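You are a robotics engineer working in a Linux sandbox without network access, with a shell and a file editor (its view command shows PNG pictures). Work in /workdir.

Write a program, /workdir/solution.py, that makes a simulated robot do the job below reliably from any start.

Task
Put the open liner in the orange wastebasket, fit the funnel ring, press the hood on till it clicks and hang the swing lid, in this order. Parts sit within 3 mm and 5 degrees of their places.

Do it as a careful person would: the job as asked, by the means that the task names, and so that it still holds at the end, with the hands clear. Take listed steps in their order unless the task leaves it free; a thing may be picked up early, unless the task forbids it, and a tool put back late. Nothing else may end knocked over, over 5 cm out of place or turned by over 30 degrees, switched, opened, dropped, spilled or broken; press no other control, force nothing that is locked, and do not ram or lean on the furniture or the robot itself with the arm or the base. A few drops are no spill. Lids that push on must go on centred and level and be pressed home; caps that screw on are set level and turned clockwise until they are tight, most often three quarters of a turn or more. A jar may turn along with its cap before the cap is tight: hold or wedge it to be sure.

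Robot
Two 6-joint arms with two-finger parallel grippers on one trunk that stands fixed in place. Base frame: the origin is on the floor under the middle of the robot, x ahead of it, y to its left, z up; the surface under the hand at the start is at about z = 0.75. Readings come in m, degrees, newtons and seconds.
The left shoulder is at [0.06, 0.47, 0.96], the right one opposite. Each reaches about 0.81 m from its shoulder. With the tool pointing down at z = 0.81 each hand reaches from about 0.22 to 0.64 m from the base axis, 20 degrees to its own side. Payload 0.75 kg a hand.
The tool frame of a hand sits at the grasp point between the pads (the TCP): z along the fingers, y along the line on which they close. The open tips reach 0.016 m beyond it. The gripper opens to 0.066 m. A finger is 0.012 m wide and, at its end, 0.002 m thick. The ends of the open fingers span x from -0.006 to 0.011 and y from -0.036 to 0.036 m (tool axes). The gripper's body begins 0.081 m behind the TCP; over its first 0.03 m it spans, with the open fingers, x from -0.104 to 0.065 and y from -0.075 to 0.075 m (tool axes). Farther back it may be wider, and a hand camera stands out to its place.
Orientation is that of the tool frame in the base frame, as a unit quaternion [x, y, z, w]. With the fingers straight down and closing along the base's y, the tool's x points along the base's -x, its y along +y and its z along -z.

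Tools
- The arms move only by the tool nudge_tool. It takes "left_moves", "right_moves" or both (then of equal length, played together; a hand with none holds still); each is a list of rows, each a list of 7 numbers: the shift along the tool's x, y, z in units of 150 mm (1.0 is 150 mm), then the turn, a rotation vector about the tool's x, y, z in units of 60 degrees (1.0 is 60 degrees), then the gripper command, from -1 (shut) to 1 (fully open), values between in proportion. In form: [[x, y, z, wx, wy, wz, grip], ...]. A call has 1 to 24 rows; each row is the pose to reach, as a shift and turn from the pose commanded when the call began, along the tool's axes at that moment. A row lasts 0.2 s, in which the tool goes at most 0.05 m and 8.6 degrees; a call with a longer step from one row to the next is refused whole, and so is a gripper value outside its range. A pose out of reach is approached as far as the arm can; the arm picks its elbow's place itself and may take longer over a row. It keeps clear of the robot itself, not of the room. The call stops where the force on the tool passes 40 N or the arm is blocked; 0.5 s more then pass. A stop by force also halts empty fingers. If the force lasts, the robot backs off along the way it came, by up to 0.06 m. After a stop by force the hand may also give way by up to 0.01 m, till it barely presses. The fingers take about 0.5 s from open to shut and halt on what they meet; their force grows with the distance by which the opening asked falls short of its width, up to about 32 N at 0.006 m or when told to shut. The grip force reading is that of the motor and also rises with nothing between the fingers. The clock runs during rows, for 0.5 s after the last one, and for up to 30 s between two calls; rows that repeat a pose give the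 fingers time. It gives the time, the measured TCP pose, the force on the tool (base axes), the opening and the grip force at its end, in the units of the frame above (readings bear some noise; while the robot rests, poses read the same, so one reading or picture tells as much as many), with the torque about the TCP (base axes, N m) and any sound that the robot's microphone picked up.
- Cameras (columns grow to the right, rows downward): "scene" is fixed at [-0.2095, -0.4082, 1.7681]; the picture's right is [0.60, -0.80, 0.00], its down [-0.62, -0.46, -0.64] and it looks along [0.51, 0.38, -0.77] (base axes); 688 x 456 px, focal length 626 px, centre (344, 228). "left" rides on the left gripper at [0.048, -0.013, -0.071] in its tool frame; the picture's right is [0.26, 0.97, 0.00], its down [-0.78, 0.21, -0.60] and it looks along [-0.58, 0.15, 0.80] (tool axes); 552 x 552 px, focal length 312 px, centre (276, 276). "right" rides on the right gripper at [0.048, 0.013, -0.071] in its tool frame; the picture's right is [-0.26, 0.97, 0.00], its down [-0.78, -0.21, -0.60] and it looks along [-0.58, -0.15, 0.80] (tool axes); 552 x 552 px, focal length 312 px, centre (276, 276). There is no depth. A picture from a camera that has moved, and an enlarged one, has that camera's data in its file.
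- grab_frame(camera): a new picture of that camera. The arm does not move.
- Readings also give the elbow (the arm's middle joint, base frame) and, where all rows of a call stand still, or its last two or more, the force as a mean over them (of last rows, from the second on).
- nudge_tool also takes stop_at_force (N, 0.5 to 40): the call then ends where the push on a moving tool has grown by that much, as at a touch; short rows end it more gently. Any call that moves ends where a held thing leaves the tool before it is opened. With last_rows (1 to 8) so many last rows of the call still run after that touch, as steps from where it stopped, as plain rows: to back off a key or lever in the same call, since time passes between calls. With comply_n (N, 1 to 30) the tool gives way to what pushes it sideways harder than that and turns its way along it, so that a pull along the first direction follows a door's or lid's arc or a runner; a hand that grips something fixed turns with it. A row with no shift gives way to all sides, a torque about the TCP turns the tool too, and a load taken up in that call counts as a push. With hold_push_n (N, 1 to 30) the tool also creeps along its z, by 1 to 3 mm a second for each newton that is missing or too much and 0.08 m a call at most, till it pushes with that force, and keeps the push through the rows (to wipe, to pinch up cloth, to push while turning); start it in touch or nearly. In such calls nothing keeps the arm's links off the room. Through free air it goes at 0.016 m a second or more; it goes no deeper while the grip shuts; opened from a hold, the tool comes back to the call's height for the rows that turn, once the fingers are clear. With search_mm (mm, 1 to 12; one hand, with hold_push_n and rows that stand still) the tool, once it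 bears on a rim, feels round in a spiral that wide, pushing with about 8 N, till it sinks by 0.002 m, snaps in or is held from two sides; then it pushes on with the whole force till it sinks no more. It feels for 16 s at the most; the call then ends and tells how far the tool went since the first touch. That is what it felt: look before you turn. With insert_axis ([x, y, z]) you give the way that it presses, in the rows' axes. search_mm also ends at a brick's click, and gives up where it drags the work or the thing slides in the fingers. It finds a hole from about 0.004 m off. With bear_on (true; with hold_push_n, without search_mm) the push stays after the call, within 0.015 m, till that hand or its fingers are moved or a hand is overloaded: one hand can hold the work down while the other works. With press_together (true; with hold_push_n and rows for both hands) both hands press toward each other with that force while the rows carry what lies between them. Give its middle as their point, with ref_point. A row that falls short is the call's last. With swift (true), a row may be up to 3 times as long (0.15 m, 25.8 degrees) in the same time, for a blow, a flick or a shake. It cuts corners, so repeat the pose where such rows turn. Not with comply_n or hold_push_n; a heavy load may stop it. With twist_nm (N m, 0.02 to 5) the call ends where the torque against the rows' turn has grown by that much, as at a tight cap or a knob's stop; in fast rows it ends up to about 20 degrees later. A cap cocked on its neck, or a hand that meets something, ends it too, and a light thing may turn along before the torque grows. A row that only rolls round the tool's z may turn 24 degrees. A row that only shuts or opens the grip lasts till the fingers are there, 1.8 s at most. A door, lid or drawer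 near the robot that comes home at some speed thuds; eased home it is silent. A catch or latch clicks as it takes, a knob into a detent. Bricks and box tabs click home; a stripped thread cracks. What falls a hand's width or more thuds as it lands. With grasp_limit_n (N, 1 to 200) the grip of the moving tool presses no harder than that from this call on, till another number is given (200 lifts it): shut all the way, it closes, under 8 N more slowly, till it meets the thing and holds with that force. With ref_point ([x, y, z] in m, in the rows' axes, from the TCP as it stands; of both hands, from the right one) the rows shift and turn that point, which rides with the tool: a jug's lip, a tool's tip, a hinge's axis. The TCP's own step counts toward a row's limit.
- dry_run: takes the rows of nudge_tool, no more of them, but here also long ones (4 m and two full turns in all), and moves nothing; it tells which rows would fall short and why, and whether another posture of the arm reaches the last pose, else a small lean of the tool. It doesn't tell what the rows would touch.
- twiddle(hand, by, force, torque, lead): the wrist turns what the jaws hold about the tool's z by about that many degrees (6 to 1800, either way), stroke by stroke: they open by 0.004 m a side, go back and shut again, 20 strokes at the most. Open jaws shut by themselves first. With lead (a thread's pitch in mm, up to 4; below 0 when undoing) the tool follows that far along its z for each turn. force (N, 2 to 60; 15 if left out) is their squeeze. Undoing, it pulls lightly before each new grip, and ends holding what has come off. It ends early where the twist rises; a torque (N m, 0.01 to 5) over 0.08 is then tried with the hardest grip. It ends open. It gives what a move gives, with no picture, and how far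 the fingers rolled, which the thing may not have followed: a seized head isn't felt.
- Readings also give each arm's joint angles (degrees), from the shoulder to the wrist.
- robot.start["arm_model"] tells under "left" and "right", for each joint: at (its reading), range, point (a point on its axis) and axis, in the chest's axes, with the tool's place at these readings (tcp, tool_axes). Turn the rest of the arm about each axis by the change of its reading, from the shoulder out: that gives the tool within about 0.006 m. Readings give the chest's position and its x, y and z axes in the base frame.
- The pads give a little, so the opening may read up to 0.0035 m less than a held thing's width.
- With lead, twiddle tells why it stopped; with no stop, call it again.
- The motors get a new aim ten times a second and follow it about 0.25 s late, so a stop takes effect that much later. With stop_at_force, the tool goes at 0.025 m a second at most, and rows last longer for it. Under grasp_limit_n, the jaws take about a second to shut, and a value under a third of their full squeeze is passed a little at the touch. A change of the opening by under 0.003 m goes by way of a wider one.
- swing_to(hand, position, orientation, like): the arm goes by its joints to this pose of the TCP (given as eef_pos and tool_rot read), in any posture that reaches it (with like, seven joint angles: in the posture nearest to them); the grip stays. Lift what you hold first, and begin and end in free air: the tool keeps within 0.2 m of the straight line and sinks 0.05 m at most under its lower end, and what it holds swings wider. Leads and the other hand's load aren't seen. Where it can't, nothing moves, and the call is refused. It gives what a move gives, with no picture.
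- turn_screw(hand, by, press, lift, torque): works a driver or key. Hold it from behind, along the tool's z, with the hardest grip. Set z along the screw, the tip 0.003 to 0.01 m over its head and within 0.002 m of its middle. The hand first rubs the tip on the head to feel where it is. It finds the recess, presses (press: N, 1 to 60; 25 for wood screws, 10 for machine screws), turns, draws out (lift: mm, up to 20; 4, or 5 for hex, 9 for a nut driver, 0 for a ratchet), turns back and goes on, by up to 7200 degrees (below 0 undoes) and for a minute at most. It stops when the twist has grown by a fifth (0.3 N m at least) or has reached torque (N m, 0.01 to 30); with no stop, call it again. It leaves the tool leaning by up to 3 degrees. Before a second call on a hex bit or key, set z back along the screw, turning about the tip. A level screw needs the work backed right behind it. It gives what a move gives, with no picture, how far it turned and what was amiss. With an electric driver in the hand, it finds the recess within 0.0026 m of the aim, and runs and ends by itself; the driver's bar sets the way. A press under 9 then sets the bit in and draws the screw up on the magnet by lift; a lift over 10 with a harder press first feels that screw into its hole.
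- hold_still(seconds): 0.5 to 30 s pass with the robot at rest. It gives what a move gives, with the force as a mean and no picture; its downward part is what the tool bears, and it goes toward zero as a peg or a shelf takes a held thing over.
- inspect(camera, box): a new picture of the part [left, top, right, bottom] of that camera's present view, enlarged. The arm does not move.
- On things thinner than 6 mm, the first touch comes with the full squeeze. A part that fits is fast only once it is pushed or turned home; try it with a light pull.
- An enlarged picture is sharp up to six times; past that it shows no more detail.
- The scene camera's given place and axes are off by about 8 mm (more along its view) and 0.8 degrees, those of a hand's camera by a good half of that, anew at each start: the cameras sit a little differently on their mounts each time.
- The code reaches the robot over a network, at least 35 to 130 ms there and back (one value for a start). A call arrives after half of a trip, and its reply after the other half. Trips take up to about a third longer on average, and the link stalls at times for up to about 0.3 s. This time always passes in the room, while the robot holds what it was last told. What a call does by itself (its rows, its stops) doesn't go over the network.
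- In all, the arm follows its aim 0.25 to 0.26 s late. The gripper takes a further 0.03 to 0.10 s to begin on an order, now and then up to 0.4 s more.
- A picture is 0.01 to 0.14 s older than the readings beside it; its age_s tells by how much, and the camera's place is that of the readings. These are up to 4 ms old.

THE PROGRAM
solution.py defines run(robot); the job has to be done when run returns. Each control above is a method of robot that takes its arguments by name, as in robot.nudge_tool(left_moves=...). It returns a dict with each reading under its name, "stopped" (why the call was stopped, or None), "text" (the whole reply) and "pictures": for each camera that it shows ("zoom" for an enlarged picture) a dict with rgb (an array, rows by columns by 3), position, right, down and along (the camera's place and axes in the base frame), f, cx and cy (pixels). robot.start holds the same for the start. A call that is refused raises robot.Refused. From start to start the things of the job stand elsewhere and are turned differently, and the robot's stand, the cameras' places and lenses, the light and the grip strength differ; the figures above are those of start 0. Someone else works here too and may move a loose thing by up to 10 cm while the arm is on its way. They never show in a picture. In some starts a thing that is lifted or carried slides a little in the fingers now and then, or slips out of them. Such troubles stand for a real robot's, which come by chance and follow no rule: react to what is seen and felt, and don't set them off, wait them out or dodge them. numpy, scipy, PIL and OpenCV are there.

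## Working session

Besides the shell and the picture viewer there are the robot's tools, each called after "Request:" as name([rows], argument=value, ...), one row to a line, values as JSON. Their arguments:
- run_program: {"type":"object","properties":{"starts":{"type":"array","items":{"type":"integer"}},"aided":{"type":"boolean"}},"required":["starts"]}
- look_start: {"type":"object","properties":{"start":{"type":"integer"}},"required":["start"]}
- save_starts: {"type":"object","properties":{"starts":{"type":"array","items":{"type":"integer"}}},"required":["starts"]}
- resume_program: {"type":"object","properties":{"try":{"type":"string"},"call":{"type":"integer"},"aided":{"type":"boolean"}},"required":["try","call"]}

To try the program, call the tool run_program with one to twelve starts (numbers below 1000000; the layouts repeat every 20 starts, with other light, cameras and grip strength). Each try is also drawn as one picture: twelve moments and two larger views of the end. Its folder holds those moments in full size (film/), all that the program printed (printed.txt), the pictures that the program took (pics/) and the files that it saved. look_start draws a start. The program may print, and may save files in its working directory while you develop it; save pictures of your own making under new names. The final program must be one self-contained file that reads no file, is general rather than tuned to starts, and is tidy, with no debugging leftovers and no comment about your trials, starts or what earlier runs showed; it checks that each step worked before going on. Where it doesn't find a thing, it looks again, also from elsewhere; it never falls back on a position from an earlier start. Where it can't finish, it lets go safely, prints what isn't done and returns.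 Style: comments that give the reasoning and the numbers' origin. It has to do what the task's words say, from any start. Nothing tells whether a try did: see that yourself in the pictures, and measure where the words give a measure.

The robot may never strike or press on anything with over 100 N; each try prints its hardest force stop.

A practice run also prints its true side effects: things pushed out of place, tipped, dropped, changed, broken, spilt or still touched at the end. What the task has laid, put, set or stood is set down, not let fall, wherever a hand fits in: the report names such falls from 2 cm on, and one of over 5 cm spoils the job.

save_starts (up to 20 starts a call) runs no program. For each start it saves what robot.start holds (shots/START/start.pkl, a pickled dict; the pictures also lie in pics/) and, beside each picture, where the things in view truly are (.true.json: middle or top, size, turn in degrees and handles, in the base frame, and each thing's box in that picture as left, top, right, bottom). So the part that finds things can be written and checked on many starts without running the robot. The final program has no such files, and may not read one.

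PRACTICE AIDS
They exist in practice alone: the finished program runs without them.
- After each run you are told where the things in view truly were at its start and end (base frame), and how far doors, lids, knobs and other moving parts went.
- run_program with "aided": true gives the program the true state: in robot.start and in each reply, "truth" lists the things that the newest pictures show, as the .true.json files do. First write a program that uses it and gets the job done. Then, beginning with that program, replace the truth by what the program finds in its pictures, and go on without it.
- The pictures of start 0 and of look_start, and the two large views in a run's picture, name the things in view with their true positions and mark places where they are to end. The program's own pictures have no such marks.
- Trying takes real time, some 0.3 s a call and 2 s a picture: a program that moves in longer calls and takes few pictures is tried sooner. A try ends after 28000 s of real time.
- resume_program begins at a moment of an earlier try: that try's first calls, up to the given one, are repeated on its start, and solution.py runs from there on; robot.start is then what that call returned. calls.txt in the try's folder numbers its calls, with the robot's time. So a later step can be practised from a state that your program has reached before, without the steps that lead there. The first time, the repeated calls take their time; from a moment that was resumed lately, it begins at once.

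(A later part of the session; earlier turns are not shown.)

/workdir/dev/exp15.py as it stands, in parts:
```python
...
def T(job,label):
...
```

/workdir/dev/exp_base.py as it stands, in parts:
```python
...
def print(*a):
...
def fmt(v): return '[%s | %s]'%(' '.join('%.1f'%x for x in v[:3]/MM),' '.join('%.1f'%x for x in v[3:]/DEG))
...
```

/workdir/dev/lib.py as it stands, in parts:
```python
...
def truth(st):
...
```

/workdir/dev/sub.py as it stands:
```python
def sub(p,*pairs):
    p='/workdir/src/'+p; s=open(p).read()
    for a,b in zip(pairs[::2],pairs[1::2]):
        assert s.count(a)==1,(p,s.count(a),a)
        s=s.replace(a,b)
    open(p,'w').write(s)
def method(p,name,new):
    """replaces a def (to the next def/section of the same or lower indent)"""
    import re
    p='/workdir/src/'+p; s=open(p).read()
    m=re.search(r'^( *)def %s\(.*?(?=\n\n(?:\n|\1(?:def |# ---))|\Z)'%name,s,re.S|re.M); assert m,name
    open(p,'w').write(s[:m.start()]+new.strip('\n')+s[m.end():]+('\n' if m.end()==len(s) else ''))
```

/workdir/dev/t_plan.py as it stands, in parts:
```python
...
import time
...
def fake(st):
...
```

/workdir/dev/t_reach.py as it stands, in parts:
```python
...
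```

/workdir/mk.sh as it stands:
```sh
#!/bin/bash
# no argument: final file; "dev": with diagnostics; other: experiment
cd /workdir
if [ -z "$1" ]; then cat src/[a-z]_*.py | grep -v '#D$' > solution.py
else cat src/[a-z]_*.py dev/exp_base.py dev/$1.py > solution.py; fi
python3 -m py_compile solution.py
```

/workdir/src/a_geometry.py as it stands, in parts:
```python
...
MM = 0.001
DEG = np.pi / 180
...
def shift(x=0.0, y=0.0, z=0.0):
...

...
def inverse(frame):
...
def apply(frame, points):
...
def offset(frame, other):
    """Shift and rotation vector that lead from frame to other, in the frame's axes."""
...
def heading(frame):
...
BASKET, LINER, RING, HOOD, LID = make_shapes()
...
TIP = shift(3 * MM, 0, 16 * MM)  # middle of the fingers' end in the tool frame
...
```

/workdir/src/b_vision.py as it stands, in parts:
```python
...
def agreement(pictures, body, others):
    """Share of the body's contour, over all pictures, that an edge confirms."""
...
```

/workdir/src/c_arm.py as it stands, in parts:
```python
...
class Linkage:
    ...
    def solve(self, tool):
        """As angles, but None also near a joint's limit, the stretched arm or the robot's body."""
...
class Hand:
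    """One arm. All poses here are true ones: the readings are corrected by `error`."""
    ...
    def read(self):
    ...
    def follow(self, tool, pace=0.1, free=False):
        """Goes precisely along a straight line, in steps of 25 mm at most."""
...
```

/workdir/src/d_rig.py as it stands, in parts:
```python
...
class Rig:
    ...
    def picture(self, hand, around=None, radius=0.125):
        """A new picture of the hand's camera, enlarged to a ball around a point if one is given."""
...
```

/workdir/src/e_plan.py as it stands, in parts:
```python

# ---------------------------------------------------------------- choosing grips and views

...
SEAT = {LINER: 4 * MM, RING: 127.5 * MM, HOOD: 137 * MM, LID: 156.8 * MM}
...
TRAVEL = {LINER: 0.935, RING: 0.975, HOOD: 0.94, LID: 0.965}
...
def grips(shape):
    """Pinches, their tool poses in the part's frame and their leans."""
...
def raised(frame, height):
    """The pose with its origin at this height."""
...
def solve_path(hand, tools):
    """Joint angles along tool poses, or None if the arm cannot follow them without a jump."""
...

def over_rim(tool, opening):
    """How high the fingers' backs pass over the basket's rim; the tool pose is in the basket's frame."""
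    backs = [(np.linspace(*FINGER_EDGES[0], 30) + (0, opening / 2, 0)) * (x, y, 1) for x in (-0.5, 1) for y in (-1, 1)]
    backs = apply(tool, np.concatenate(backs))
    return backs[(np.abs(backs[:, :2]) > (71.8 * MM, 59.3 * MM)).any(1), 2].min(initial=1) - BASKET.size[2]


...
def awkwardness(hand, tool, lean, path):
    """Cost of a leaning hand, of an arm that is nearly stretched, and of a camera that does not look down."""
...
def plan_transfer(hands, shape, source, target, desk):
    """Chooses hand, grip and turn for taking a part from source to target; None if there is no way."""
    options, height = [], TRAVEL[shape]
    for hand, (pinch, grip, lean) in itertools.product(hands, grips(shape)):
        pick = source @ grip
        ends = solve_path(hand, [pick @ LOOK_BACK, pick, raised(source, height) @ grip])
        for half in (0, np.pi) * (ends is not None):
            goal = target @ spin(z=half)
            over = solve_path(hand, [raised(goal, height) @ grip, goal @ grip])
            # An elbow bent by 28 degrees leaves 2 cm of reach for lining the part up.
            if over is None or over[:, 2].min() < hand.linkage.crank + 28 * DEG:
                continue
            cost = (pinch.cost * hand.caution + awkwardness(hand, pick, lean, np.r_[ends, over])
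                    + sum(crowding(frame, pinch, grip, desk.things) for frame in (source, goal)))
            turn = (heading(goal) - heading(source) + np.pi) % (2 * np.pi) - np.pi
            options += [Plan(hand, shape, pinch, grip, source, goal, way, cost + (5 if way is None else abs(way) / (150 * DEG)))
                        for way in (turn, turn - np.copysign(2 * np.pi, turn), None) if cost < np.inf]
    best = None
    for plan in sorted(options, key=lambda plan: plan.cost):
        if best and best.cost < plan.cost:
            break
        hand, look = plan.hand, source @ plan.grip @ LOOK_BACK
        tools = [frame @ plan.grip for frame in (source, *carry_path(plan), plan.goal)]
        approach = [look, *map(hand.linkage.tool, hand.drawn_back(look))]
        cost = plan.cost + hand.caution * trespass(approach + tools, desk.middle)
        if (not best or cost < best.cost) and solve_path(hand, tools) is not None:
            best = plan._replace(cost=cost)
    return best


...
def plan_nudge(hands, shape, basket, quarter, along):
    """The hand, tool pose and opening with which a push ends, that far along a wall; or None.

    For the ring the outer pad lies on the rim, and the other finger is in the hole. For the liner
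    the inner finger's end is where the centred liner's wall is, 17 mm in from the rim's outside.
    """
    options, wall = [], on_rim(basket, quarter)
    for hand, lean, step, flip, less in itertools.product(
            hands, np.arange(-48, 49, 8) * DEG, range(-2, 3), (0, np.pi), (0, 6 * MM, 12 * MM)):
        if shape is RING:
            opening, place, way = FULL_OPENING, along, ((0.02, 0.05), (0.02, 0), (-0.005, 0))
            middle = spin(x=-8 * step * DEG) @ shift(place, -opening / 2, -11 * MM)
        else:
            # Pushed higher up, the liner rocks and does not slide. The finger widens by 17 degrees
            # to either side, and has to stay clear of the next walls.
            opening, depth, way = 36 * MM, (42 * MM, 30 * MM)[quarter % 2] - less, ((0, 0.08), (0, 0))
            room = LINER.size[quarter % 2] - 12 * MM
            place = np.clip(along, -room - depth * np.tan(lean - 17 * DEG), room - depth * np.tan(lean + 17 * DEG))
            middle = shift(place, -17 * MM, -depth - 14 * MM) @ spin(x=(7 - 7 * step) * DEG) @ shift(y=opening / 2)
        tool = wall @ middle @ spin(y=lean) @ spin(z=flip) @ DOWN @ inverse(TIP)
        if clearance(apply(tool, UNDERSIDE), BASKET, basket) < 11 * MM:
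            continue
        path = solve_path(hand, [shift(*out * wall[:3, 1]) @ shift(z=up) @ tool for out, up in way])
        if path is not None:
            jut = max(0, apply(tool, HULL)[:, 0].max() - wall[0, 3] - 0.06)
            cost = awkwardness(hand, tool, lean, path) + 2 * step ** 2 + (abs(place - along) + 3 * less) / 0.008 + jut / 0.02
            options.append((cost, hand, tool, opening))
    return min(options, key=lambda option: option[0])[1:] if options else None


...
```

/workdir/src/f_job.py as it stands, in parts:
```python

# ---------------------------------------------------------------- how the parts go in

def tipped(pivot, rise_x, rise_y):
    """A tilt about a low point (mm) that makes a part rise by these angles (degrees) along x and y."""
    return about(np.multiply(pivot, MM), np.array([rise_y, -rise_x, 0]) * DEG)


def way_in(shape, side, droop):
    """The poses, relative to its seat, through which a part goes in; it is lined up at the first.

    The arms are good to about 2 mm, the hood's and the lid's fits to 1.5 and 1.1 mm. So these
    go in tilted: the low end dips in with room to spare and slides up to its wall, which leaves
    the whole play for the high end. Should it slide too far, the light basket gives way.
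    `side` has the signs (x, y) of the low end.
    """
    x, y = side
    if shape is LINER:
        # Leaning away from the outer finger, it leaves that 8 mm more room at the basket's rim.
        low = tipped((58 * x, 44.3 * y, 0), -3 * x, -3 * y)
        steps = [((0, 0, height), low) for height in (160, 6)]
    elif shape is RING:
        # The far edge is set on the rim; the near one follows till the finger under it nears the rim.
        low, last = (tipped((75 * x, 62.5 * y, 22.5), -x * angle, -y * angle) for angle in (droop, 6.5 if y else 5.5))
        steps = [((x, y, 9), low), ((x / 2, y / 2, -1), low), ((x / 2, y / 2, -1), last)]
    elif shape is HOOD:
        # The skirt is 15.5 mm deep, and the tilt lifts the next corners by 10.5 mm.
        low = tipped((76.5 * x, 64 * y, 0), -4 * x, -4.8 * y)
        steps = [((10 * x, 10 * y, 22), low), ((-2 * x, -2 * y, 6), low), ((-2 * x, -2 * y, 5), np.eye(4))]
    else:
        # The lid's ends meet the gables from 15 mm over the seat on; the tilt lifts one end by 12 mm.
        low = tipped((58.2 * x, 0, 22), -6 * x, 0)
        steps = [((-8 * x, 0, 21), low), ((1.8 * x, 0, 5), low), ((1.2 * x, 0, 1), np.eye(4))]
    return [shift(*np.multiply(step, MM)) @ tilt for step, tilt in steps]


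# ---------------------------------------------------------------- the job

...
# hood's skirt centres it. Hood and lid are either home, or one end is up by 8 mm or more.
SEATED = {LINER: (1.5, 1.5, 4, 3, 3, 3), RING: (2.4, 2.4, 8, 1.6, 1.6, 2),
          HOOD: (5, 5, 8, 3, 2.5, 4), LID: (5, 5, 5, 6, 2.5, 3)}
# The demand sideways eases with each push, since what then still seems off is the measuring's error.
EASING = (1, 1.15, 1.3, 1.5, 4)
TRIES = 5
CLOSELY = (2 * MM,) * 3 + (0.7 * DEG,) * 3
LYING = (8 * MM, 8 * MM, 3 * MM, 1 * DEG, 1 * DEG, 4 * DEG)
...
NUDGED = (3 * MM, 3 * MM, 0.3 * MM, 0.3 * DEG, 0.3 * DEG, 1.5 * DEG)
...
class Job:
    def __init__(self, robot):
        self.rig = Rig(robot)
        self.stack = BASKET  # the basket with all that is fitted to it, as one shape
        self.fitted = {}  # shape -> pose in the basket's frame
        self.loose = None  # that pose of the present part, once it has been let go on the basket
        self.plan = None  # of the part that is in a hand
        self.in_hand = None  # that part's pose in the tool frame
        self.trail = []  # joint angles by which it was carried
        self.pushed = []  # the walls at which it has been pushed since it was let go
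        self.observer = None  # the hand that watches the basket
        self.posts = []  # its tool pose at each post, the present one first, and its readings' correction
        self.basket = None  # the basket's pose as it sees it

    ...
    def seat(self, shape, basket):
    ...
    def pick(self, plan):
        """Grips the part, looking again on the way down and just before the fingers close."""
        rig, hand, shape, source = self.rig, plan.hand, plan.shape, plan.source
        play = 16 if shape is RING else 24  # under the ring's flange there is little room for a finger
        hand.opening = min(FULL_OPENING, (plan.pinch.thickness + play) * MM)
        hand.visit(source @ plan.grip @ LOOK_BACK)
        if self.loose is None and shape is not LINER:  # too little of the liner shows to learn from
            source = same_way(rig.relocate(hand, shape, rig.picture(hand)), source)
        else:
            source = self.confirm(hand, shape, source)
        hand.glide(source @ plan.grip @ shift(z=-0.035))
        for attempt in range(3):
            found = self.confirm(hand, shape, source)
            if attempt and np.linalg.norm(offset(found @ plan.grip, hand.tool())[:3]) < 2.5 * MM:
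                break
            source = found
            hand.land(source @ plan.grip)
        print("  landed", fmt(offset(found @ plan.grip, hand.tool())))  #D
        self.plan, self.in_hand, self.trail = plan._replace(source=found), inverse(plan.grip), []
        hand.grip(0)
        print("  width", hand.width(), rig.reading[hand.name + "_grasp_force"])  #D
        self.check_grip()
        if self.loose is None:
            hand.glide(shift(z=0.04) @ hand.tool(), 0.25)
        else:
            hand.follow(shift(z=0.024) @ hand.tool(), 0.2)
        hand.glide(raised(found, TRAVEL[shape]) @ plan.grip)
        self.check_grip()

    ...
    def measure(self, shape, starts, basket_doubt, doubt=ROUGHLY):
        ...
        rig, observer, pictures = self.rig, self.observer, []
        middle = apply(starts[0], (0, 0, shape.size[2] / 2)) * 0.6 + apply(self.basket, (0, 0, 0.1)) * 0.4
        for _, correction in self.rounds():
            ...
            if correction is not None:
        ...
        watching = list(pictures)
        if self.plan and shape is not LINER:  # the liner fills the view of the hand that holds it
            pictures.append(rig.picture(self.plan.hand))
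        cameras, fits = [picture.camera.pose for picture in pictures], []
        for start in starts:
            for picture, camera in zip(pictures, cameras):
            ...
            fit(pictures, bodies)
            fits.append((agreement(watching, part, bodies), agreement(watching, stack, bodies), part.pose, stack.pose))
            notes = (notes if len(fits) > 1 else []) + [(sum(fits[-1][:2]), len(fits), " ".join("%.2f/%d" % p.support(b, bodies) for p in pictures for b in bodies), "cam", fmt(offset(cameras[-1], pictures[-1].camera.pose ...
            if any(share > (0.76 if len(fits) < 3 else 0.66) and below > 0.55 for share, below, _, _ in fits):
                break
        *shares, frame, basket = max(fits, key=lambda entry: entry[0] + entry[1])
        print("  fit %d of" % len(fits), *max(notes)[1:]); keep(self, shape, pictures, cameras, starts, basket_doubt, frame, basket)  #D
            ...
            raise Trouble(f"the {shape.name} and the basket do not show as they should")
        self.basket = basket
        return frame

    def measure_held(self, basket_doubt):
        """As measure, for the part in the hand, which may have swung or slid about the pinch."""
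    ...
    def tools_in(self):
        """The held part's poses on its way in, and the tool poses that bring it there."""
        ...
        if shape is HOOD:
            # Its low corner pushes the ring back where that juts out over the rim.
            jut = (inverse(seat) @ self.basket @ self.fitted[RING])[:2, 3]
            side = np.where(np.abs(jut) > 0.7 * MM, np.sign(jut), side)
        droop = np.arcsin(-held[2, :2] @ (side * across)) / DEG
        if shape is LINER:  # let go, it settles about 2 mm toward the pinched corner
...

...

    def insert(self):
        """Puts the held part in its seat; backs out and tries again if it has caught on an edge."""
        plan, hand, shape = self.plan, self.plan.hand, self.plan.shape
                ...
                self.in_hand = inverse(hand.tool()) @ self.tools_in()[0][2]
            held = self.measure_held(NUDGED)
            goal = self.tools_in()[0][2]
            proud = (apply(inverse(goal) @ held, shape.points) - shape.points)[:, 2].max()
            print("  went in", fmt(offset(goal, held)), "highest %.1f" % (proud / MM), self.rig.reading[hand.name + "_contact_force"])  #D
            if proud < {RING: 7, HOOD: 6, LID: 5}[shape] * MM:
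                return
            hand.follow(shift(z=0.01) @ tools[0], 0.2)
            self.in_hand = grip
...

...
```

```bash
cd /workdir && cp -r src src_old6 && cd dev && cat > ed.py <<'EOF'
from sub import *
f=open('/workdir/src/f_job.py').read()
a=f.index('# ---------------------------------------------------------------- how the parts go in'); b=f.index('# ---------------------------------------------------------------- the job')
block=f[a:b]; open('/workdir/src/f_job.py','w').write(f[:a]+f[b:])
e=open('/workdir/src/e_plan.py').read()
e=e.replace('# ---------------------------------------------------------------- choosing grips and views',block+'# ---------------------------------------------------------------- choosing grips and views')
open('/workdir/src/e_plan.py','w').write(e)
sub('e_plan.py','def way_in(shape, side, droop):','def way_in(shape, side, droop=0):',
'''    `side` has the signs (x, y) of the low end.
''','''    `side` has the signs (x, y) of the low end; `droop` is the angle by which the ring hangs.
''',
'''    options, height = [], TRAVEL[shape]
''','''    options, height = [], TRAVEL[shape]
    # The hood's way in starts well aside, toward any corner, and that has to be in reach too.
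    sways = [way_in(HOOD, side)[0] for side in itertools.product((1, -1), repeat=2) if shape is HOOD]
''',
'''            over = solve_path(hand, [raised(goal, height) @ grip, goal @ grip])
''','''            over = solve_path(hand, [raised(goal, height) @ grip, goal @ grip, *(goal @ sway @ grip for sway in sways)])
''',
'''            hands, np.arange(-48, 49, 8) * DEG, range(-2, 3), (0, np.pi), (0, 6 * MM, 12 * MM)):
''','''            hands, np.arange(-48, 49, 8) * DEG, range(-2, 3), (0, np.pi), (0,) if shape is RING else (0, 6 * MM, 12 * MM)):
''')
sub('f_job.py','LINER: (1.5, 1.5, 4, 3, 3, 3)','LINER: (1.5, 1.5, 4, 3, 3, 2.3)','EASING = (1, 1.15, 1.3, 1.5, 4)','EASING = (1, 1, 1.15, 1.3, 1.5, 4)',
'''        self.in_hand = None  # that part's pose in the tool frame
''','''        self.in_hand = None  # that part's pose in the tool frame
        self.skew = None  # how far that hand's camera was last found off its reckoned pose
''',
'''        self.plan, self.in_hand, self.trail = plan._replace(source=found), inverse(plan.grip), []
''','''        self.plan, self.in_hand, self.skew, self.trail = plan._replace(source=found), inverse(plan.grip), np.eye(4), []
''',
'''            pictures.append(rig.picture(self.plan.hand))
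''','''            pictures.append(rig.picture(self.plan.hand))
            pictures[-1].camera.pose = pictures[-1].camera.pose @ self.skew
''',
'''            fits.append((agreement(watching, part, bodies), agreement(watching, stack, bodies), part.pose, stack.pose))
''','''            fits.append((agreement(watching, part, bodies), agreement(watching, stack, bodies),
                         part.pose, stack.pose, pictures[-1].camera.pose))
''',
'for share, below, _, _ in fits','for share, below, *_ in fits',
'*shares, frame, basket = max(','*shares, frame, basket, camera = max(',
'''        self.basket = basket
        return frame
''','''        if len(pictures) > len(watching):
            self.skew = self.skew @ inverse(cameras[-1]) @ camera
        self.basket = basket
        return frame
''')
EOF
python3 ed.py && python3 t_reach.py
```

```text
 0 x0.40 l1 c 1 32/ 0 | r1 c10 46/ 0 | r1 c 3 56/42 | l1 c 4 34/33 crank 11
 1 x0.40 l1 c 3 29/ 0 | r1 c11 65/ 0 | r1 c 2 56/42 | l1 c 1 46/42 crank 11
 2 x0.45 l1 c10 33/ 0 | r1 c 4 61/ 0 | r1 c 2 53/36 | l2 c 5 43/42 crank 11
 3 x0.48 l1 c31 30/ 0 | r1 c 5 37/ 0 | r1 c 1 59/45 | r2 c16 54/55 crank 11
 4 x0.43 r1 c19 32/ 0 | r1 c13 50/ 0 | r1 c 1 56/41 | l2 c 7 32/33 crank 11
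 5 x0.46 l1 c22 38/ 0 | r1 c19 40/ 0 | r1 c 3 46/34 | l1 c 9 37/31 crank 11
 6 x0.57 l1 c17 36/ 0 | r1 c 4 30/ 0 | r2 c 8 49/32 | l1 c 8 36/32 crank 11
 7 x0.39 l1 c13 38/ 0 | r2 c15 90/ 0 | r1 c 0 67/55 | l1 c 4 39/35 crank 11
 8 x0.42 l1 c 4 34/ 0 | r1 c 4 84/ 0 | r1 c10 43/29 | l1 c 4 41/43 crank 11
 9 x0.42 l1 c 4 38/ 0 | r1 c 3 75/ 0 | r1 c 2 63/51 | l1 c 2 47/47 crank 11
10 x0.38 l1 c 4 37/ 0 | r1 c 8 36/ 0 | r1 c 2 48/36 | l1 c 2 40/38 crank 11
11 x0.40 l1 c 1 40/ 0 | r1 c12 47/ 0 | r1 c 4 50/32 | l1 c 1 52/51 crank 11
12 x0.34 r2 c 5 48/ 0 | r1 c16 84/ 0 | r1 c 0 73/63 | l1 c 9 42/46 crank 11
13 x0.40 r1 c 9 47/ 0 | r1 c 7 71/ 0 | r1 c 0 64/52 | l1 c12 40/43 crank 11
14 x0.45 l1 c 9 29/ 0 | r1 c11 39/ 0 | r2 c 3 56/41 | l1 c 8 36/38 crank 11
15 x0.40 r1 c16 32/ 0 | r1 c 6 62/ 0 | r1 c 0 58/46 | l1 c16 36/35 crank 11
16 x0.32 l1 c 0 53/ 0 | r1 c15 83/ 0 | r1 c 1 50/39 | l1 c 0 46/49 crank 11
17 x0.50 l1 c 9 29/ 0 | r1 c 8 44/ 0 | l2 c13 71/59 | l1 c 4 48/50 crank 11
18 x0.49 l1 c23 36/ 0 | r1 c 3 71/ 0 | r1 c 2 54/39 | l1 c13 35/33 crank 11
19 x0.34 l1 c 6 36/ 0 | r1 c 9 104/ 0 | r1 c 1 70/60 | l1 c 4 31/30 crank 11
```

```bash
cd /workdir/dev && sed -n '/^== swing/,$p' ../runs/035_start137/diag.txt | grep -v 'seen \|relocate\|  post\|tint\|confirm' | cut -c1-170 | sed 's/ basket \[0\.[0-9]*, .*//'; grep -h "went in" ../runs/03[0-5]*/diag.txt | cut -c1-80
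```

```text
== swing lid ['l 0,0/0 l24 t  19 c7'] 677.7
  @ 345 pick
  landed [-0.3 1.0 0.8 | -0.1 0.5 -0.3]
  width 0.0428 26.8
  @ 358 insert
  fit 1 of 1 0.94/143 0.82/413 0.92/165 0.81/459 0.96/136 1.00/54 cam [-3.2 -4.3 4.0 | 0.0 -0.1 0.6] basket [-0.0 0.1 0.0 | -0.0 -0.0 0.1]
  in hand [3.5 -2.1 -4.7 | 0.1 0.1 -0.8] at [6.4 0.7 56.2 | 0.6 -0.6 -1.4] 0.0428
   TRUE swing lid [  5.4   0.2 162. ] yaw -2.0 tilt 1 0 
  miss [13.3 0.7 30.5 | 0.6 -6.6 -1.4]
  fit 1 of 1 0.88/168 0.81/405 0.93/151 0.83/349 0.84/140 0.93/138 cam [-1.6 -4.9 4.2 | -0.2 -0.4 0.5] basket [0.0 0.1 0.0 | -0.0 0.0 -0.0]
  in hand [3.4 -2.1 -9.4 | 0.7 0.4 -0.3] at [-10.2 0.1 21.0 | 0.6 6.3 0.6] 0.0428
   TRUE swing lid [ -8.2   0.9 126. ] yaw 0.0 tilt 6 0 
  miss [0.4 0.1 -6.2 | 0.5 0.3 0.6]
  fit 1 of 1 0.83/149 0.82/343 0.72/163 0.80/414 0.93/138 0.92/140 cam [-1.7 -3.0 4.2 | 0.2 -0.4 0.6] basket [0.0 0.0 0.0 | 0.0 0.0 0.0]
  in hand [2.4 -1.2 -9.7 | 0.5 0.2 -0.5] at [-11.0 0.7 26.6 | -0.2 5.7 -0.4] 0.0428
   TRUE swing lid [ -8.2   0.9 133. ] yaw 0.0 tilt 6 0 
  miss [-1.0 0.7 -0.7 | -0.2 -0.3 -0.4]
  fit 1 of 1 0.85/129 0.83/427 0.94/109 0.77/375 0.86/132 0.81/155 cam [-0.3 -4.6 4.7 | -0.2 -0.5 0.3] basket [-0.3 0.5 0.0 | 0.1 0.0 -0.1]
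  in hand [2.1 -1.7 -9.7 | 0.6 0.5 -0.3] at [1.7 -2.3 6.2 | -0.5 -0.2 0.2] 0.0428
   TRUE swing lid [  1.5  -1.6 112. ] yaw 0.0 tilt 0 0 
  went in [0.5 -2.3 5.2 | -0.5 -0.2 0.2] highest 5.8 [-0.3, -0.3, 0.7]
  fit 1 of 1 0.95/153 0.80/350 0.91/168 0.86/425 0.93/140 0.86/133 cam [-2.6 -3.6 4.2 | -0.0 -0.3 0.5] basket [0.4 0.1 0.0 | -0.1 0.0 0.1]
  in hand [3.6 -1.0 -9.3 | 0.6 0.4 -0.2] at [-7.8 -0.8 37.5 | 0.0 6.1 0.5] 0.0428
   TRUE swing lid [ -5.4  -0.2 143. ] yaw 0.0 tilt 6 0 
  miss [1.1 -0.8 10.5 | 0.0 0.1 0.5]
  fit 1 of 1 0.89/168 0.86/423 0.93/151 0.82/343 0.85/140 0.94/138 cam [-1.7 -3.9 4.0 | -0.1 -0.4 0.6] basket [-0.0 0.0 0.0 | -0.0 -0.0 -0.1]
  in hand [3.2 -1.2 -9.2 | 0.7 0.6 -0.4] at [-10.4 -0.5 26.6 | 0.3 6.1 -0.2] 0.0428
   TRUE swing lid [ -7.6  -0.4 132. ] yaw 0.0 tilt 6 0 
  miss [-0.3 -0.5 -0.6 | 0.3 0.1 -0.2]
  fit 1 of 1 0.96/118 0.80/372 0.80/143 0.82/428 0.92/132 0.72/158 cam [-2.2 -3.5 4.5 | 0.2 -0.1 0.7] basket [1.4 0.8 0.0 | -0.0 -0.0 -1.3]
  in hand [2.7 -1.6 -9.6 | 0.7 0.4 -0.4] at [1.4 -1.9 8.2 | -0.3 -0.5 1.3] 0.0428
   TRUE swing lid [  0.6  -1.3 114. ] yaw 2.0 tilt 1 0 
  went in [0.2 -1.9 7.2 | -0.3 -0.5 1.3] highest 8.0 [-8.1, 7.0, -2.7]
  fit 1 of 1 0.92/167 0.86/424 0.94/153 0.79/345 0.87/140 0.84/139 cam [-1.9 -4.2 4.1 | -0.1 -0.3 0.5] basket [0.2 0.3 -0.0 | -0.0 -0.0 0.0]
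  in hand [3.0 -1.5 -9.5 | 0.8 0.5 -0.3] at [-10.1 -0.5 36.8 | 0.4 5.9 1.3] 0.0428
   TRUE swing lid [ -7.6  -0.7 142. ] yaw 2.0 tilt 6 0 
  miss [-1.1 -0.5 9.5 | 0.3 -0.1 1.3]
  fit 1 of 1 0.93/152 0.81/343 0.82/168 0.83/422 0.85/140 0.91/138 cam [-2.0 -3.4 4.0 | 0.1 -0.4 0.6] basket [0.1 -0.1 0.0 | 0.0 0.0 0.0]
  in hand [3.2 -1.2 -9.2 | 0.6 0.3 -0.4] at [-9.9 0.4 28.0 | -0.2 5.9 -0.2] 0.0428
   TRUE swing lid [ -7.3   0.3 134. ] yaw 0.0 tilt 6 0 
  miss [0.0 0.4 0.8 | -0.2 -0.1 -0.2]
  fit 1 of 1 0.85/97 0.84/441 0.98/86 0.78/380 0.75/120 0.77/155 cam [-4.7 -6.3 1.1 | -1.2 -0.1 0.7] basket [0.0 0.1 -0.0 | 0.1 -0.1 -0.4]
  in hand [3.9 -1.7 -9.6 | 0.8 -0.2 -0.4] at [3.3 -0.5 1.5 | 0.0 -0.7 0.2] 0.0428
   TRUE swing lid [  1.9  -0.6 107. ] yaw 0.0 tilt 0 0 
  went in [2.1 -0.5 0.5 | 0.0 -0.7 0.2] highest 1.4 [4.5, -4.2, 2.1]
  @ 443 release
  @ 447 inspect
  fit 1 of 1 0.94/156 0.80/406 0.84/115 0.86/455 cam [-0.6 -0.2 -0.1 | 0.0 -0.1 -0.1] basket [0.6 0.2 -0.0 | 0.0 -0.1 -0.0]
  sits [0.7 -0.5 1.0 | 0.3 0.2 0.1]
   TRUE swing lid [  2.2   0.3 106. ] yaw 0.0 tilt 0 0 
Done.
cpu 99
  went in [-2.8 -1.3 2.0 | -0.1 0.9 0.1] highest 3.2 [0.6, 0.5, -0.1]
  went in [1.6 -2.4 -0.7 | 0.2 -0.3 -0.6] highest 0.0 [0.3, 1.0, -1.4]
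  went in [1.0 0.5 -0.0 | 0.6 -0.2 -0.1] highest 0.6 [5.6, -7.1, 3.4]
  went in [-2.2 0.1 1.2 | 0.4 0.6 -0.2] highest 2.3 [0.8, 1.7, 0.7]
  went in [-1.2 2.2 -2.5 | -0.4 0.4 0.1] highest -1.5 [0.5, -0.9, -1.0]
  went in [-0.9 0.3 1.0 | 0.1 0.5 -0.2] highest 1.5 [1.3, -2.4, 0.2]
  went in [-0.8 -1.3 3.3 | 0.5 1.2 -0.4] highest 5.5 [0.7, 0.5, 1.2]
  went in [1.8 -3.4 -0.7 | 0.3 -0.7 -0.5] highest 0.5 [5.4, 7.6, -0.8]
  went in [1.2 0.8 1.0 | 0.0 -0.4 0.2] highest 1.5 [-3.5, 3.7, -1.7]
  went in [-0.6 -1.1 2.3 | -1.2 -0.0 -0.1] highest 3.7 [1.3, 3.0, -0.8]
  went in [4.6 -3.4 -0.2 | 0.3 0.0 -2.1] highest 0.1 [5.9, 4.8, -0.5]
  went in [0.0 0.1 1.1 | -0.4 -0.8 0.0] highest 2.3 [-5.0, 3.6, -1.9]
  went in [-0.8 0.2 1.3 | 0.0 0.1 -0.1] highest 1.4 [-0.8, 0.5, 1.4]
  went in [-2.8 1.7 2.9 | -0.2 0.1 -0.9] highest 3.3 [-0.1, -1.2, 1.3]
  went in [0.2 -0.3 1.0 | -0.2 -0.4 0.1] highest 1.6 [0.4, -1.1, -1.6]
  went in [0.2 0.7 2.3 | 0.2 0.0 0.0] highest 2.6 [-0.4, 0.2, -0.7]
  went in [2.2 1.5 -1.4 | 0.4 -0.1 -0.2] highest -0.9 [1.5, -1.8, -0.7]
  went in [0.5 -2.3 5.2 | -0.5 -0.2 0.2] highest 5.8 [-0.3, -0.3, 0.7]
  went in [0.2 -1.9 7.2 | -0.3 -0.5 1.3] highest 8.0 [-8.1, 7.0, -2.7]
  went in [2.1 -0.5 0.5 | 0.0 -0.7 0.2] highest 1.4 [4.5, -4.2, 2.1]
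  went in [2.3 0.4 1.9 | -0.1 -0.5 0.8] highest 2.6 [2.6, 0.8, 0.2]
  went in [3.4 3.6 -1.8 | -0.7 0.1 0.1] highest -0.8 [2.9, 3.4, -0.7]
  went in [0.4 -1.1 2.5 | -0.5 0.0 -0.2] highest 2.9 [2.8, -4.1, -0.1]
```

```bash
cd /workdir/dev && time python3 t_route.py v 0 6 8 11 14 17
```

```text
 0  19s
 6 iner l 30,46/0 l40 t  18 c17 | hood r 61,0/0 l 0 t   4 c0 + r 61,0/0 l48 t  31 c8 |  lid l 0,0/0 l48 t  15 c8 !leaf32 18s
 8  17s
11 ring r 65,0/30 l 0 t  99 c12 18s
14 ring r 0,52/30 l 0 t 123 c11 | hood r 61,0/0 l 8 t  88 c1 + r 61,0/0 l32 t  12 c3 17s
17 hood r 61,0/0 l 0 t  89 c1 + l 61,0/0 l40 t   0 c12 !div8 | hood views 0 13s
real	0m54.347s
user	1m45.047s
sys	0m0.587s
```

```bash
cd /workdir/dev && cat > t_tmp.py <<'EOF'
from t_plan import *
Hand.park=lambda s:None
st=17
rig=fake(st); T=truth(st); seat=T[BASKET]@shift(z=SEAT[HOOD]); print(heading(seat)/DEG, seat[:3,3])
for h in rig.hands:
  for pinch,grip,lean in grips(HOOD):
    L=h.linkage
    def bend(t):
        a=L.solve(t); return -1 if a is None else (a[2]-L.crank)/DEG
    b=[bend(seat@grip)]+[bend(seat@way_in(HOOD,side)[0]@grip) for side in itertools.product((1,-1),repeat=2)]
    if b[0]>25: print(h.name,int(lean/DEG),(grip@TIP)[:2,3].round(2),np.round(b), 'cam',((seat@grip@h.mount)[2,2]).round(2))
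EOF
python3 t_tmp.py
```

```text
19.999999999999996 [0.502 0.048 0.887]
left 56 [0.06 0.  ] [67. 67. 52. 76. 62.] cam 0.04
left 56 [0.06 0.  ] [68. 68. 54. 77. 63.] cam -0.93
left 48 [0.06 0.  ] [61. 61. 42. 70. 54.] cam -0.1
left 48 [0.06 0.  ] [62. 62. 44. 72. 56.] cam -0.97
left 40 [0.06 0.  ] [52. 53. 27. 63. 43.] cam -0.23
left 40 [0.06 0.  ] [54. 54. 31. 65. 46.] cam -0.99
left 32 [0.06 0.  ] [42. 42. -1. 55. 28.] cam -0.36
left 32 [0.06 0.  ] [44. 44. -1. 57. 32.] cam -0.98
left 24 [0.06 0.  ] [26. 27. -1. 44. -1.] cam -0.49
left 24 [0.06 0.  ] [30. 30. -1. 46. -1.] cam -0.96
left 8 [-0.06  0.  ] [33. 36. -1. 48. -1.] cam -0.87
left 8 [-0.06  0.  ] [29. 33. -1. 46. -1.] cam -0.71
left 16 [-0.06  0.  ] [48. 50. -1. 60. 33.] cam -0.93
left 16 [-0.06  0.  ] [45. 48. -1. 58. 29.] cam -0.6
left 24 [-0.06  0.  ] [60. 61. 36. 70. 48.] cam -0.96
left 24 [-0.06  0.  ] [58. 59. 33. 68. 46.] cam -0.49
left 32 [-0.06  0.  ] [69. 71. 51. 78. 60.] cam -0.98
left 32 [-0.06  0.  ] [67. 69. 48. 77. 58.] cam -0.36
left 40 [-0.06  0.  ] [77. 79. 61. 85. 70.] cam -0.99
left 40 [-0.06  0.  ] [76. 77. 59. 84. 68.] cam -0.23
left 48 [-0.06  0.  ] [84. 85. 70. 92. 78.] cam -0.97
left 48 [-0.06  0.  ] [83. 84. 69. 90. 76.] cam -0.1
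left 56 [-0.06  0.  ] [90. 91. 78. 97. 84.] cam -0.93
left 56 [-0.06  0.  ] [89. 90. 77. 96. 83.] cam 0.04
right 56 [-0.06  0.  ] [45. 20. 36. 48. 55.] cam 0.02
right 56 [-0.06  0.  ] [46. 23. 37. 48. 56.] cam -0.92
right 48 [-0.06  0.  ] [40. -1. 28. 42. 52.] cam -0.12
right 48 [-0.06  0.  ] [41. -1. 30. 43. 53.] cam -0.96
right 40 [-0.06  0.  ] [33. -1. 17. 35. 48.] cam -0.25
right 40 [-0.06  0.  ] [35. -1. 20. 36. 49.] cam -0.98
right 32 [-0.06  0.  ] [26. -1. -1. 27. 43.] cam -0.99
```

```bash
cd /workdir/dev && cat > ed.py <<'EOF'
from sub import *
sub('e_plan.py',
'''    # The hood's way in starts well aside, toward any corner, and that has to be in reach too.
    sways = [way_in(HOOD, side)[0] for side in itertools.product((1, -1), repeat=2) if shape is HOOD]
''','''    # The hood's way in starts well aside, toward any corner; each that is out of reach costs.
    sways = [way_in(HOOD, side)[0] for side in CORNERS if shape is HOOD]
''',
'''            over = solve_path(hand, [raised(goal, height) @ grip, goal @ grip, *(goal @ sway @ grip for sway in sways)])
            # An elbow bent by 28 degrees leaves 2 cm of reach for lining the part up.
            if over is None or over[:, 2].min() < hand.linkage.crank + 28 * DEG:
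                continue
            cost = (pinch.cost * hand.caution + awkwardness(hand, pick, lean, np.r_[ends, over])
''','''            tools = [raised(goal, height) @ grip, goal @ grip]
            over = solve_path(hand, tools)
            if over is None or not all(within_reach(hand, tool) for tool in tools):
                continue
            cost = (pinch.cost * hand.caution + awkwardness(hand, pick, lean, np.r_[ends, over])
                    + 3 * sum(not within_reach(hand, goal @ sway @ grip) for sway in sways)
''',
'''def over_rim(tool, opening):''','''def within_reach(hand, tool):
    """Whether the elbow stays bent by 28 degrees, which leaves 2 cm of reach for lining a part up."""
    angles = hand.linkage.solve(tool)
    return angles is not None and angles[2] > hand.linkage.crank + 28 * DEG


def over_rim(tool, opening):''',
'''def tipped(pivot''','''CORNERS = np.array(list(itertools.product((1, -1), repeat=2)))


def tipped(pivot''')
sub('f_job.py','''            # Its low corner pushes the ring back where that juts out over the rim.
''','''            # Its low corner pushes the ring back where that juts out over the rim, reach allowing.
''',
'''            side = np.where(np.abs(jut) > 0.7 * MM, np.sign(jut), side)
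''','''            side = max(CORNERS, key=lambda corner: (
                within_reach(plan.hand, plan.goal @ way_in(HOOD, corner)[0] @ plan.grip), corner @ (jut + 0.7 * MM * side)))
''',
'''            held = self.measure_held(NUDGED)
            goal = self.tools_in()[0][2]
            proud = (apply(inverse(goal) @ held, shape.points) - shape.points)[:, 2].max()
            print("  went in", fmt(offset(goal, held)), "highest %.1f" % (proud / MM), self.rig.reading[hand.name + "_contact_force"])  #D
            if proud < {RING: 7, HOOD: 6, LID: 5}[shape] * MM:
                return
''','''            proud = self.proud()
            if shape is LID and PROUD[LID] <= proud < 10 * MM:  # a pin rests on the slope beside its notch
                hand.follow(self.tools_in()[1][2])
                proud = self.proud()
            if proud < PROUD[shape]:
                return
''',
'''    def insert(self):
''','''    def proud(self):
        """Measures by how much the held part's highest point stands above the end of its way in."""
        shape, held = self.plan.shape, self.measure_held(NUDGED)
        miss = inverse(self.tools_in()[0][2]) @ held
        print("  went in", fmt(offset(np.eye(4), miss)), "highest %.1f" % ((apply(miss, shape.points) - shape.points)[:, 2].max() / MM), self.rig.reading[self.plan.hand.name + "_contact_force"])  #D
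        return (apply(miss, shape.points) - shape.points)[:, 2].max()

    def insert(self):
''',
'''TRIES = 5
''','''PROUD = {RING: 7 * MM, HOOD: 6 * MM, LID: 5 * MM}  # a held part that stays higher has caught on an edge
TRIES = 5
''')
EOF
python3 ed.py && python3 t_reach.py
```

```text
 0 x0.40 l1 c 1 32/ 0 | r1 c10 46/ 0 | r1 c 2 49/31 | l1 c 4 34/33 crank 11
 1 x0.40 l1 c 3 29/ 0 | r1 c11 65/ 0 | r1 c 2 56/42 | l1 c 1 46/42 crank 11
 2 x0.45 l1 c10 33/ 0 | r1 c 4 61/ 0 | r1 c 1 53/36 | l2 c 5 43/42 crank 11
 3 x0.48 l1 c31 30/ 0 | r1 c 5 37/ 0 | r1 c 0 47/30 | r2 c16 54/55 crank 11
 4 x0.43 r1 c19 32/ 0 | r1 c13 50/ 0 | r1 c 0 54/39 | l2 c 7 32/33 crank 11
 5 x0.46 l1 c22 38/ 0 | r1 c19 40/ 0 | r1 c 1 46/34 | l1 c 9 37/31 crank 11
 6 x0.57 l1 c17 36/ 0 | r1 c 4 30/ 0 | r2 c 7 49/32 | l1 c 8 36/32 crank 11
 7 x0.39 l1 c13 38/ 0 | r2 c15 90/ 0 | r1 c 0 67/55 | l1 c 4 39/35 crank 11
 8 x0.42 l1 c 4 34/ 0 | r1 c 4 84/ 0 | r1 c 8 32/-1 | l1 c 4 41/43 crank 11
 9 x0.42 l1 c 4 38/ 0 | r1 c 3 75/ 0 | r1 c 1 52/36 | l1 c 2 47/47 crank 11
10 x0.38 l1 c 4 37/ 0 | r1 c 8 36/ 0 | r1 c 1 48/36 | l1 c 2 40/38 crank 11
11 x0.40 l1 c 1 40/ 0 | r1 c12 47/ 0 | r1 c 2 50/32 | l1 c 1 52/51 crank 11
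12 x0.34 r2 c 5 48/ 0 | r1 c16 84/ 0 | r1 c 0 73/63 | l1 c 9 42/46 crank 11
13 x0.40 r1 c 9 47/ 0 | r1 c 7 71/ 0 | r1 c 0 64/52 | l1 c12 40/43 crank 11
14 x0.45 l1 c 9 29/ 0 | r1 c11 39/ 0 | r1 c 6 36/-1 | l1 c 8 36/38 crank 11
15 x0.40 r1 c16 32/ 0 | r1 c 6 62/ 0 | r1 c 0 58/46 | l1 c16 36/35 crank 11
16 x0.32 l1 c 0 53/ 0 | r1 c15 83/ 0 | r1 c 0 48/36 | l1 c 0 46/49 crank 11
17 x0.50 l1 c 9 29/ 0 | r1 c 8 44/ 0 | r2 c12 34/ 0 | l1 c 4 48/50 crank 11
18 x0.49 l1 c23 36/ 0 | r1 c 3 71/ 0 | r1 c 1 54/39 | l1 c13 35/33 crank 11
19 x0.34 l1 c 6 36/ 0 | r1 c 9 104/ 0 | r1 c 1 70/60 | l1 c 4 31/30 crank 11
```

```bash
cd /workdir && ./mk.sh dev && sed -n '/def insert/,/def inspect/p' src/f_job.py
```

```text
    def insert(self):
        """Puts the held part in its seat; backs out and tries again if it has caught on an edge."""
        plan, hand, shape = self.plan, self.plan.hand, self.plan.shape
        if shape is RING:
            droop = (54 - plan.pinch.slant) * DEG
            axis = unit(np.cross((plan.grip @ TIP)[:3, 3] * (plan.pinch.closing == 0, plan.pinch.closing == 90, 0), (0, 0, -1)))
            self.in_hand = self.in_hand @ about(apply(plan.grip @ TIP, (0, 0, -0.013)), -axis * droop)
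        for attempt in range(3):
            tools = self.line_up(NUDGED if attempt else UNTOUCHED)
            if shape is LINER:  # it has 9 mm to spare at the rim
                hand.land(tools[1], 0.25)
                self.check_grip()
                return
            hand.follow(tools[1])
            hand.follow(tools[2])
            grip = self.in_hand
            if shape is RING:
                self.in_hand = inverse(hand.tool()) @ self.tools_in()[0][2]
            proud = self.proud()
            if shape is LID and PROUD[LID] <= proud < 10 * MM:  # a pin rests on the slope beside its notch
                hand.follow(self.tools_in()[1][2])
                proud = self.proud()
            if proud < PROUD[shape]:
                return
            hand.follow(shift(z=0.01) @ tools[0], 0.2)
            self.in_hand = grip
        raise Trouble(f"the {shape.name} does not go in")

    def inspect(self, shape):
```

Request:
run_program(starts=[143,144,147,149,152,154], aided=true)

```text
start 143: the program ran to its end; ended at 1119 s after 539 calls; force stops 0; side effects: none; picture: runs/038_start143/film.png
truly, at the start (base frame, m): open liner middle [0.47, 0.055, 0.808]; funnel ring middle [0.545, -0.323, 0.762], turned -2.0 degrees; swing lid middle [0.426, 0.306, 0.772], turned 95.0 degrees; basket hood middle [0.504, -0.537, 0.778], turned -53.0 degrees; orange wastebasket middle [0.484, -0.098, 0.825], turned 159.0 degrees
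truly, at the end (base frame, m): open liner middle [0.487, -0.099, 0.811]; funnel ring middle [0.485, -0.097, 0.891], turned -22.0 degrees; swing lid middle [0.485, -0.097, 0.931], turned -22.0 degrees; basket hood middle [0.484, -0.097, 0.916], turned -22.0 degrees
Trouble: the liner is not where it was.
Trouble: the liner is not where it was.
Trouble: the liner is not where it was.
Done.
cpu 134

start 144: the program ran to its end; ended at 644 s after 322 calls; force stops 0; side effects: none; picture: runs/038_start144/film.png
truly, at the start (base frame, m): open liner middle [0.37, 0.105, 0.808]; desk bin top [0.433, -0.065, 0.754], turned 178.0 degrees; funnel ring middle [0.366, -0.226, 0.762], turned 178.0 degrees; swing lid middle [0.341, 0.304, 0.772], turned 94.0 degrees; basket hood middle [0.383, -0.398, 0.778], turned -19.0 degrees; orange wastebasket middle [0.433, -0.065, 0.825], turned 178.0 degrees; spare bin bag middle [0.612, 0.176, 0.757]; paper cup middle [0.67, 0.02, 0.806], turned -90.0 degrees; sponge middle [0.65, -0.44, 0.766]; spray bottle trigger middle [0.813, -0.44, 0.975], turned to -0.0 degrees (shut 0.0, open 20.0)
truly, at the end (base frame, m): open liner middle [0.433, -0.067, 0.813]; funnel ring middle [0.433, -0.064, 0.89], turned -2.0 degrees; swing lid middle [0.434, -0.065, 0.931], turned -2.0 degrees; basket hood middle [0.433, -0.065, 0.916], turned -2.0 degrees; basket leaflet middle [0.517, 0.477, 0.857], turned -80.0 degrees
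truly, parts that move: spray bottle trigger turns from 0 (shut) to 20 (open) degrees: -0 at the start, -0 to -0 on the way, -0 at the end
Done.
cpu 108

start 147: the program ran to its end; ended at 949 s after 456 calls; force stops 0; side effects: none; picture: runs/038_start147/film.png
truly, at the start (base frame, m): open liner middle [0.42, 0.055, 0.808]; desk bin top [0.389, -0.097, 0.754], turned -88.0 degrees; funnel ring middle [0.519, -0.336, 0.762], turned 138.0 degrees; swing lid middle [0.371, 0.269, 0.772], turned -92.0 degrees; basket hood middle [0.489, -0.608, 0.778], turned 20.0 degrees; orange wastebasket middle [0.389, -0.097, 0.825], turned -88.0 degrees; spare bin bag middle [0.662, 0.126, 0.757]; paper cup middle [0.72, -0.03, 0.806], turned -90.0 degrees
truly, at the end (base frame, m): open liner middle [0.385, -0.096, 0.813]; funnel ring middle [0.388, -0.097, 0.89], turned -87.0 degrees; swing lid middle [0.389, -0.096, 0.931], turned -87.0 degrees; basket hood middle [0.388, -0.097, 0.916], turned 93.0 degrees; basket leaflet middle [0.558, 0.413, 0.857], turned -79.0 degrees
truly, parts that move: spray bottle trigger turns from 0 (shut) to 20 (open) degrees: -0 at the start, -0 to -0 on the way, -0 at the end
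Done.
cpu 112

start 149: the program ran to its end; ended at 952 s after 468 calls; force stops 0; side effects: none; picture: runs/038_start149/film.png
truly, at the start (base frame, m): open liner middle [0.37, 0.205, 0.808]; desk bin top [0.419, 0.024, 0.754], turned -14.0 degrees; funnel ring middle [0.42, -0.158, 0.762], turned 89.0 degrees; swing lid middle [0.352, 0.397, 0.772], turned 107.0 degrees; basket hood middle [0.442, -0.411, 0.778], turned 9.0 degrees; orange wastebasket middle [0.419, 0.024, 0.825], turned -14.0 degrees; paper cup middle [0.67, 0.12, 0.806], turned -90.0 degrees; spare bin bag middle [0.612, 0.276, 0.757]
truly, at the end (base frame, m): open liner middle [0.42, 0.026, 0.813]; funnel ring middle [0.42, 0.023, 0.89], turned 167.0 degrees; swing lid middle [0.422, 0.023, 0.931], turned -14.0 degrees; basket hood middle [0.42, 0.023, 0.916], turned -14.0 degrees; basket leaflet middle [0.518, 0.571, 0.857], turned -89.0 degrees
truly, parts that move: spray bottle trigger turns from 0 (shut) to 20 (open) degrees: -0 at the start, -0 to -0 on the way, -0 at the end
Done.
cpu 97

start 152: the program ran to its end; ended at 745 s after 356 calls; force stops 0; side effects: none; picture: runs/038_start152/film.png
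truly, at the start (base frame, m): open liner middle [0.37, 0.105, 0.808]; desk bin top [0.341, -0.09, 0.754], turned 11.0 degrees; funnel ring middle [0.42, -0.305, 0.762], turned 24.0 degrees; swing lid middle [0.314, 0.299, 0.772], turned -21.0 degrees; basket hood middle [0.406, -0.535, 0.778], turned 146.0 degrees; orange wastebasket middle [0.341, -0.09, 0.825], turned 11.0 degrees; paper cup middle [0.67, 0.02, 0.806], turned -90.0 degrees
truly, at the end (base frame, m): open liner middle [0.341, -0.091, 0.812]; funnel ring middle [0.34, -0.09, 0.89], turned 11.0 degrees; swing lid middle [0.342, -0.09, 0.931], turned -169.0 degrees; basket hood middle [0.34, -0.09, 0.916], turned -169.0 degrees; basket leaflet middle [0.521, 0.487, 0.857], turned -87.0 degrees
truly, parts that move: spray bottle trigger turns from 0 (shut) to 20 (open) degrees: -0 at the start, -0 to -0 on the way, -0 at the end
Done.
cpu 106

start 154: the program ran to its end; ended at 1027 s after 453 calls; force stops 1, the hardest at 40 N; side effects: none; picture: runs/038_start154/film.png
truly, at the start (base frame, m): open liner middle [0.42, 0.205, 0.808]; funnel ring middle [0.475, -0.242, 0.762], turned -111.0 degrees; swing lid middle [0.369, 0.393, 0.772], turned -86.0 degrees; basket hood middle [0.497, -0.476, 0.778], turned -88.0 degrees; orange wastebasket middle [0.451, 0.008, 0.825], turned 12.0 degrees
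truly, at the end (base frame, m): open liner middle [0.461, 0.016, 0.812]; funnel ring middle [0.462, 0.016, 0.89], turned -169.0 degrees; swing lid middle [0.463, 0.016, 0.931], turned -169.0 degrees; basket hood middle [0.462, 0.016, 0.916], turned 11.0 degrees
truly, parts that move: spray bottle trigger turns from 0 (shut) to 20 (open) degrees: -0 at the start, -0 to -0 on the way, -0 at the end
Trouble: a move ended early (stopped in row 9 (right hand): the force on the tool passed its limit at 40 N (the readings are from after the stop); the commanded pose is now the measured one).
Trouble: the funnel ring is not where it was.
Trouble: the funnel ring is not where it was.
Trouble: the funnel ring is not where it was.
Done.
cpu 248
```

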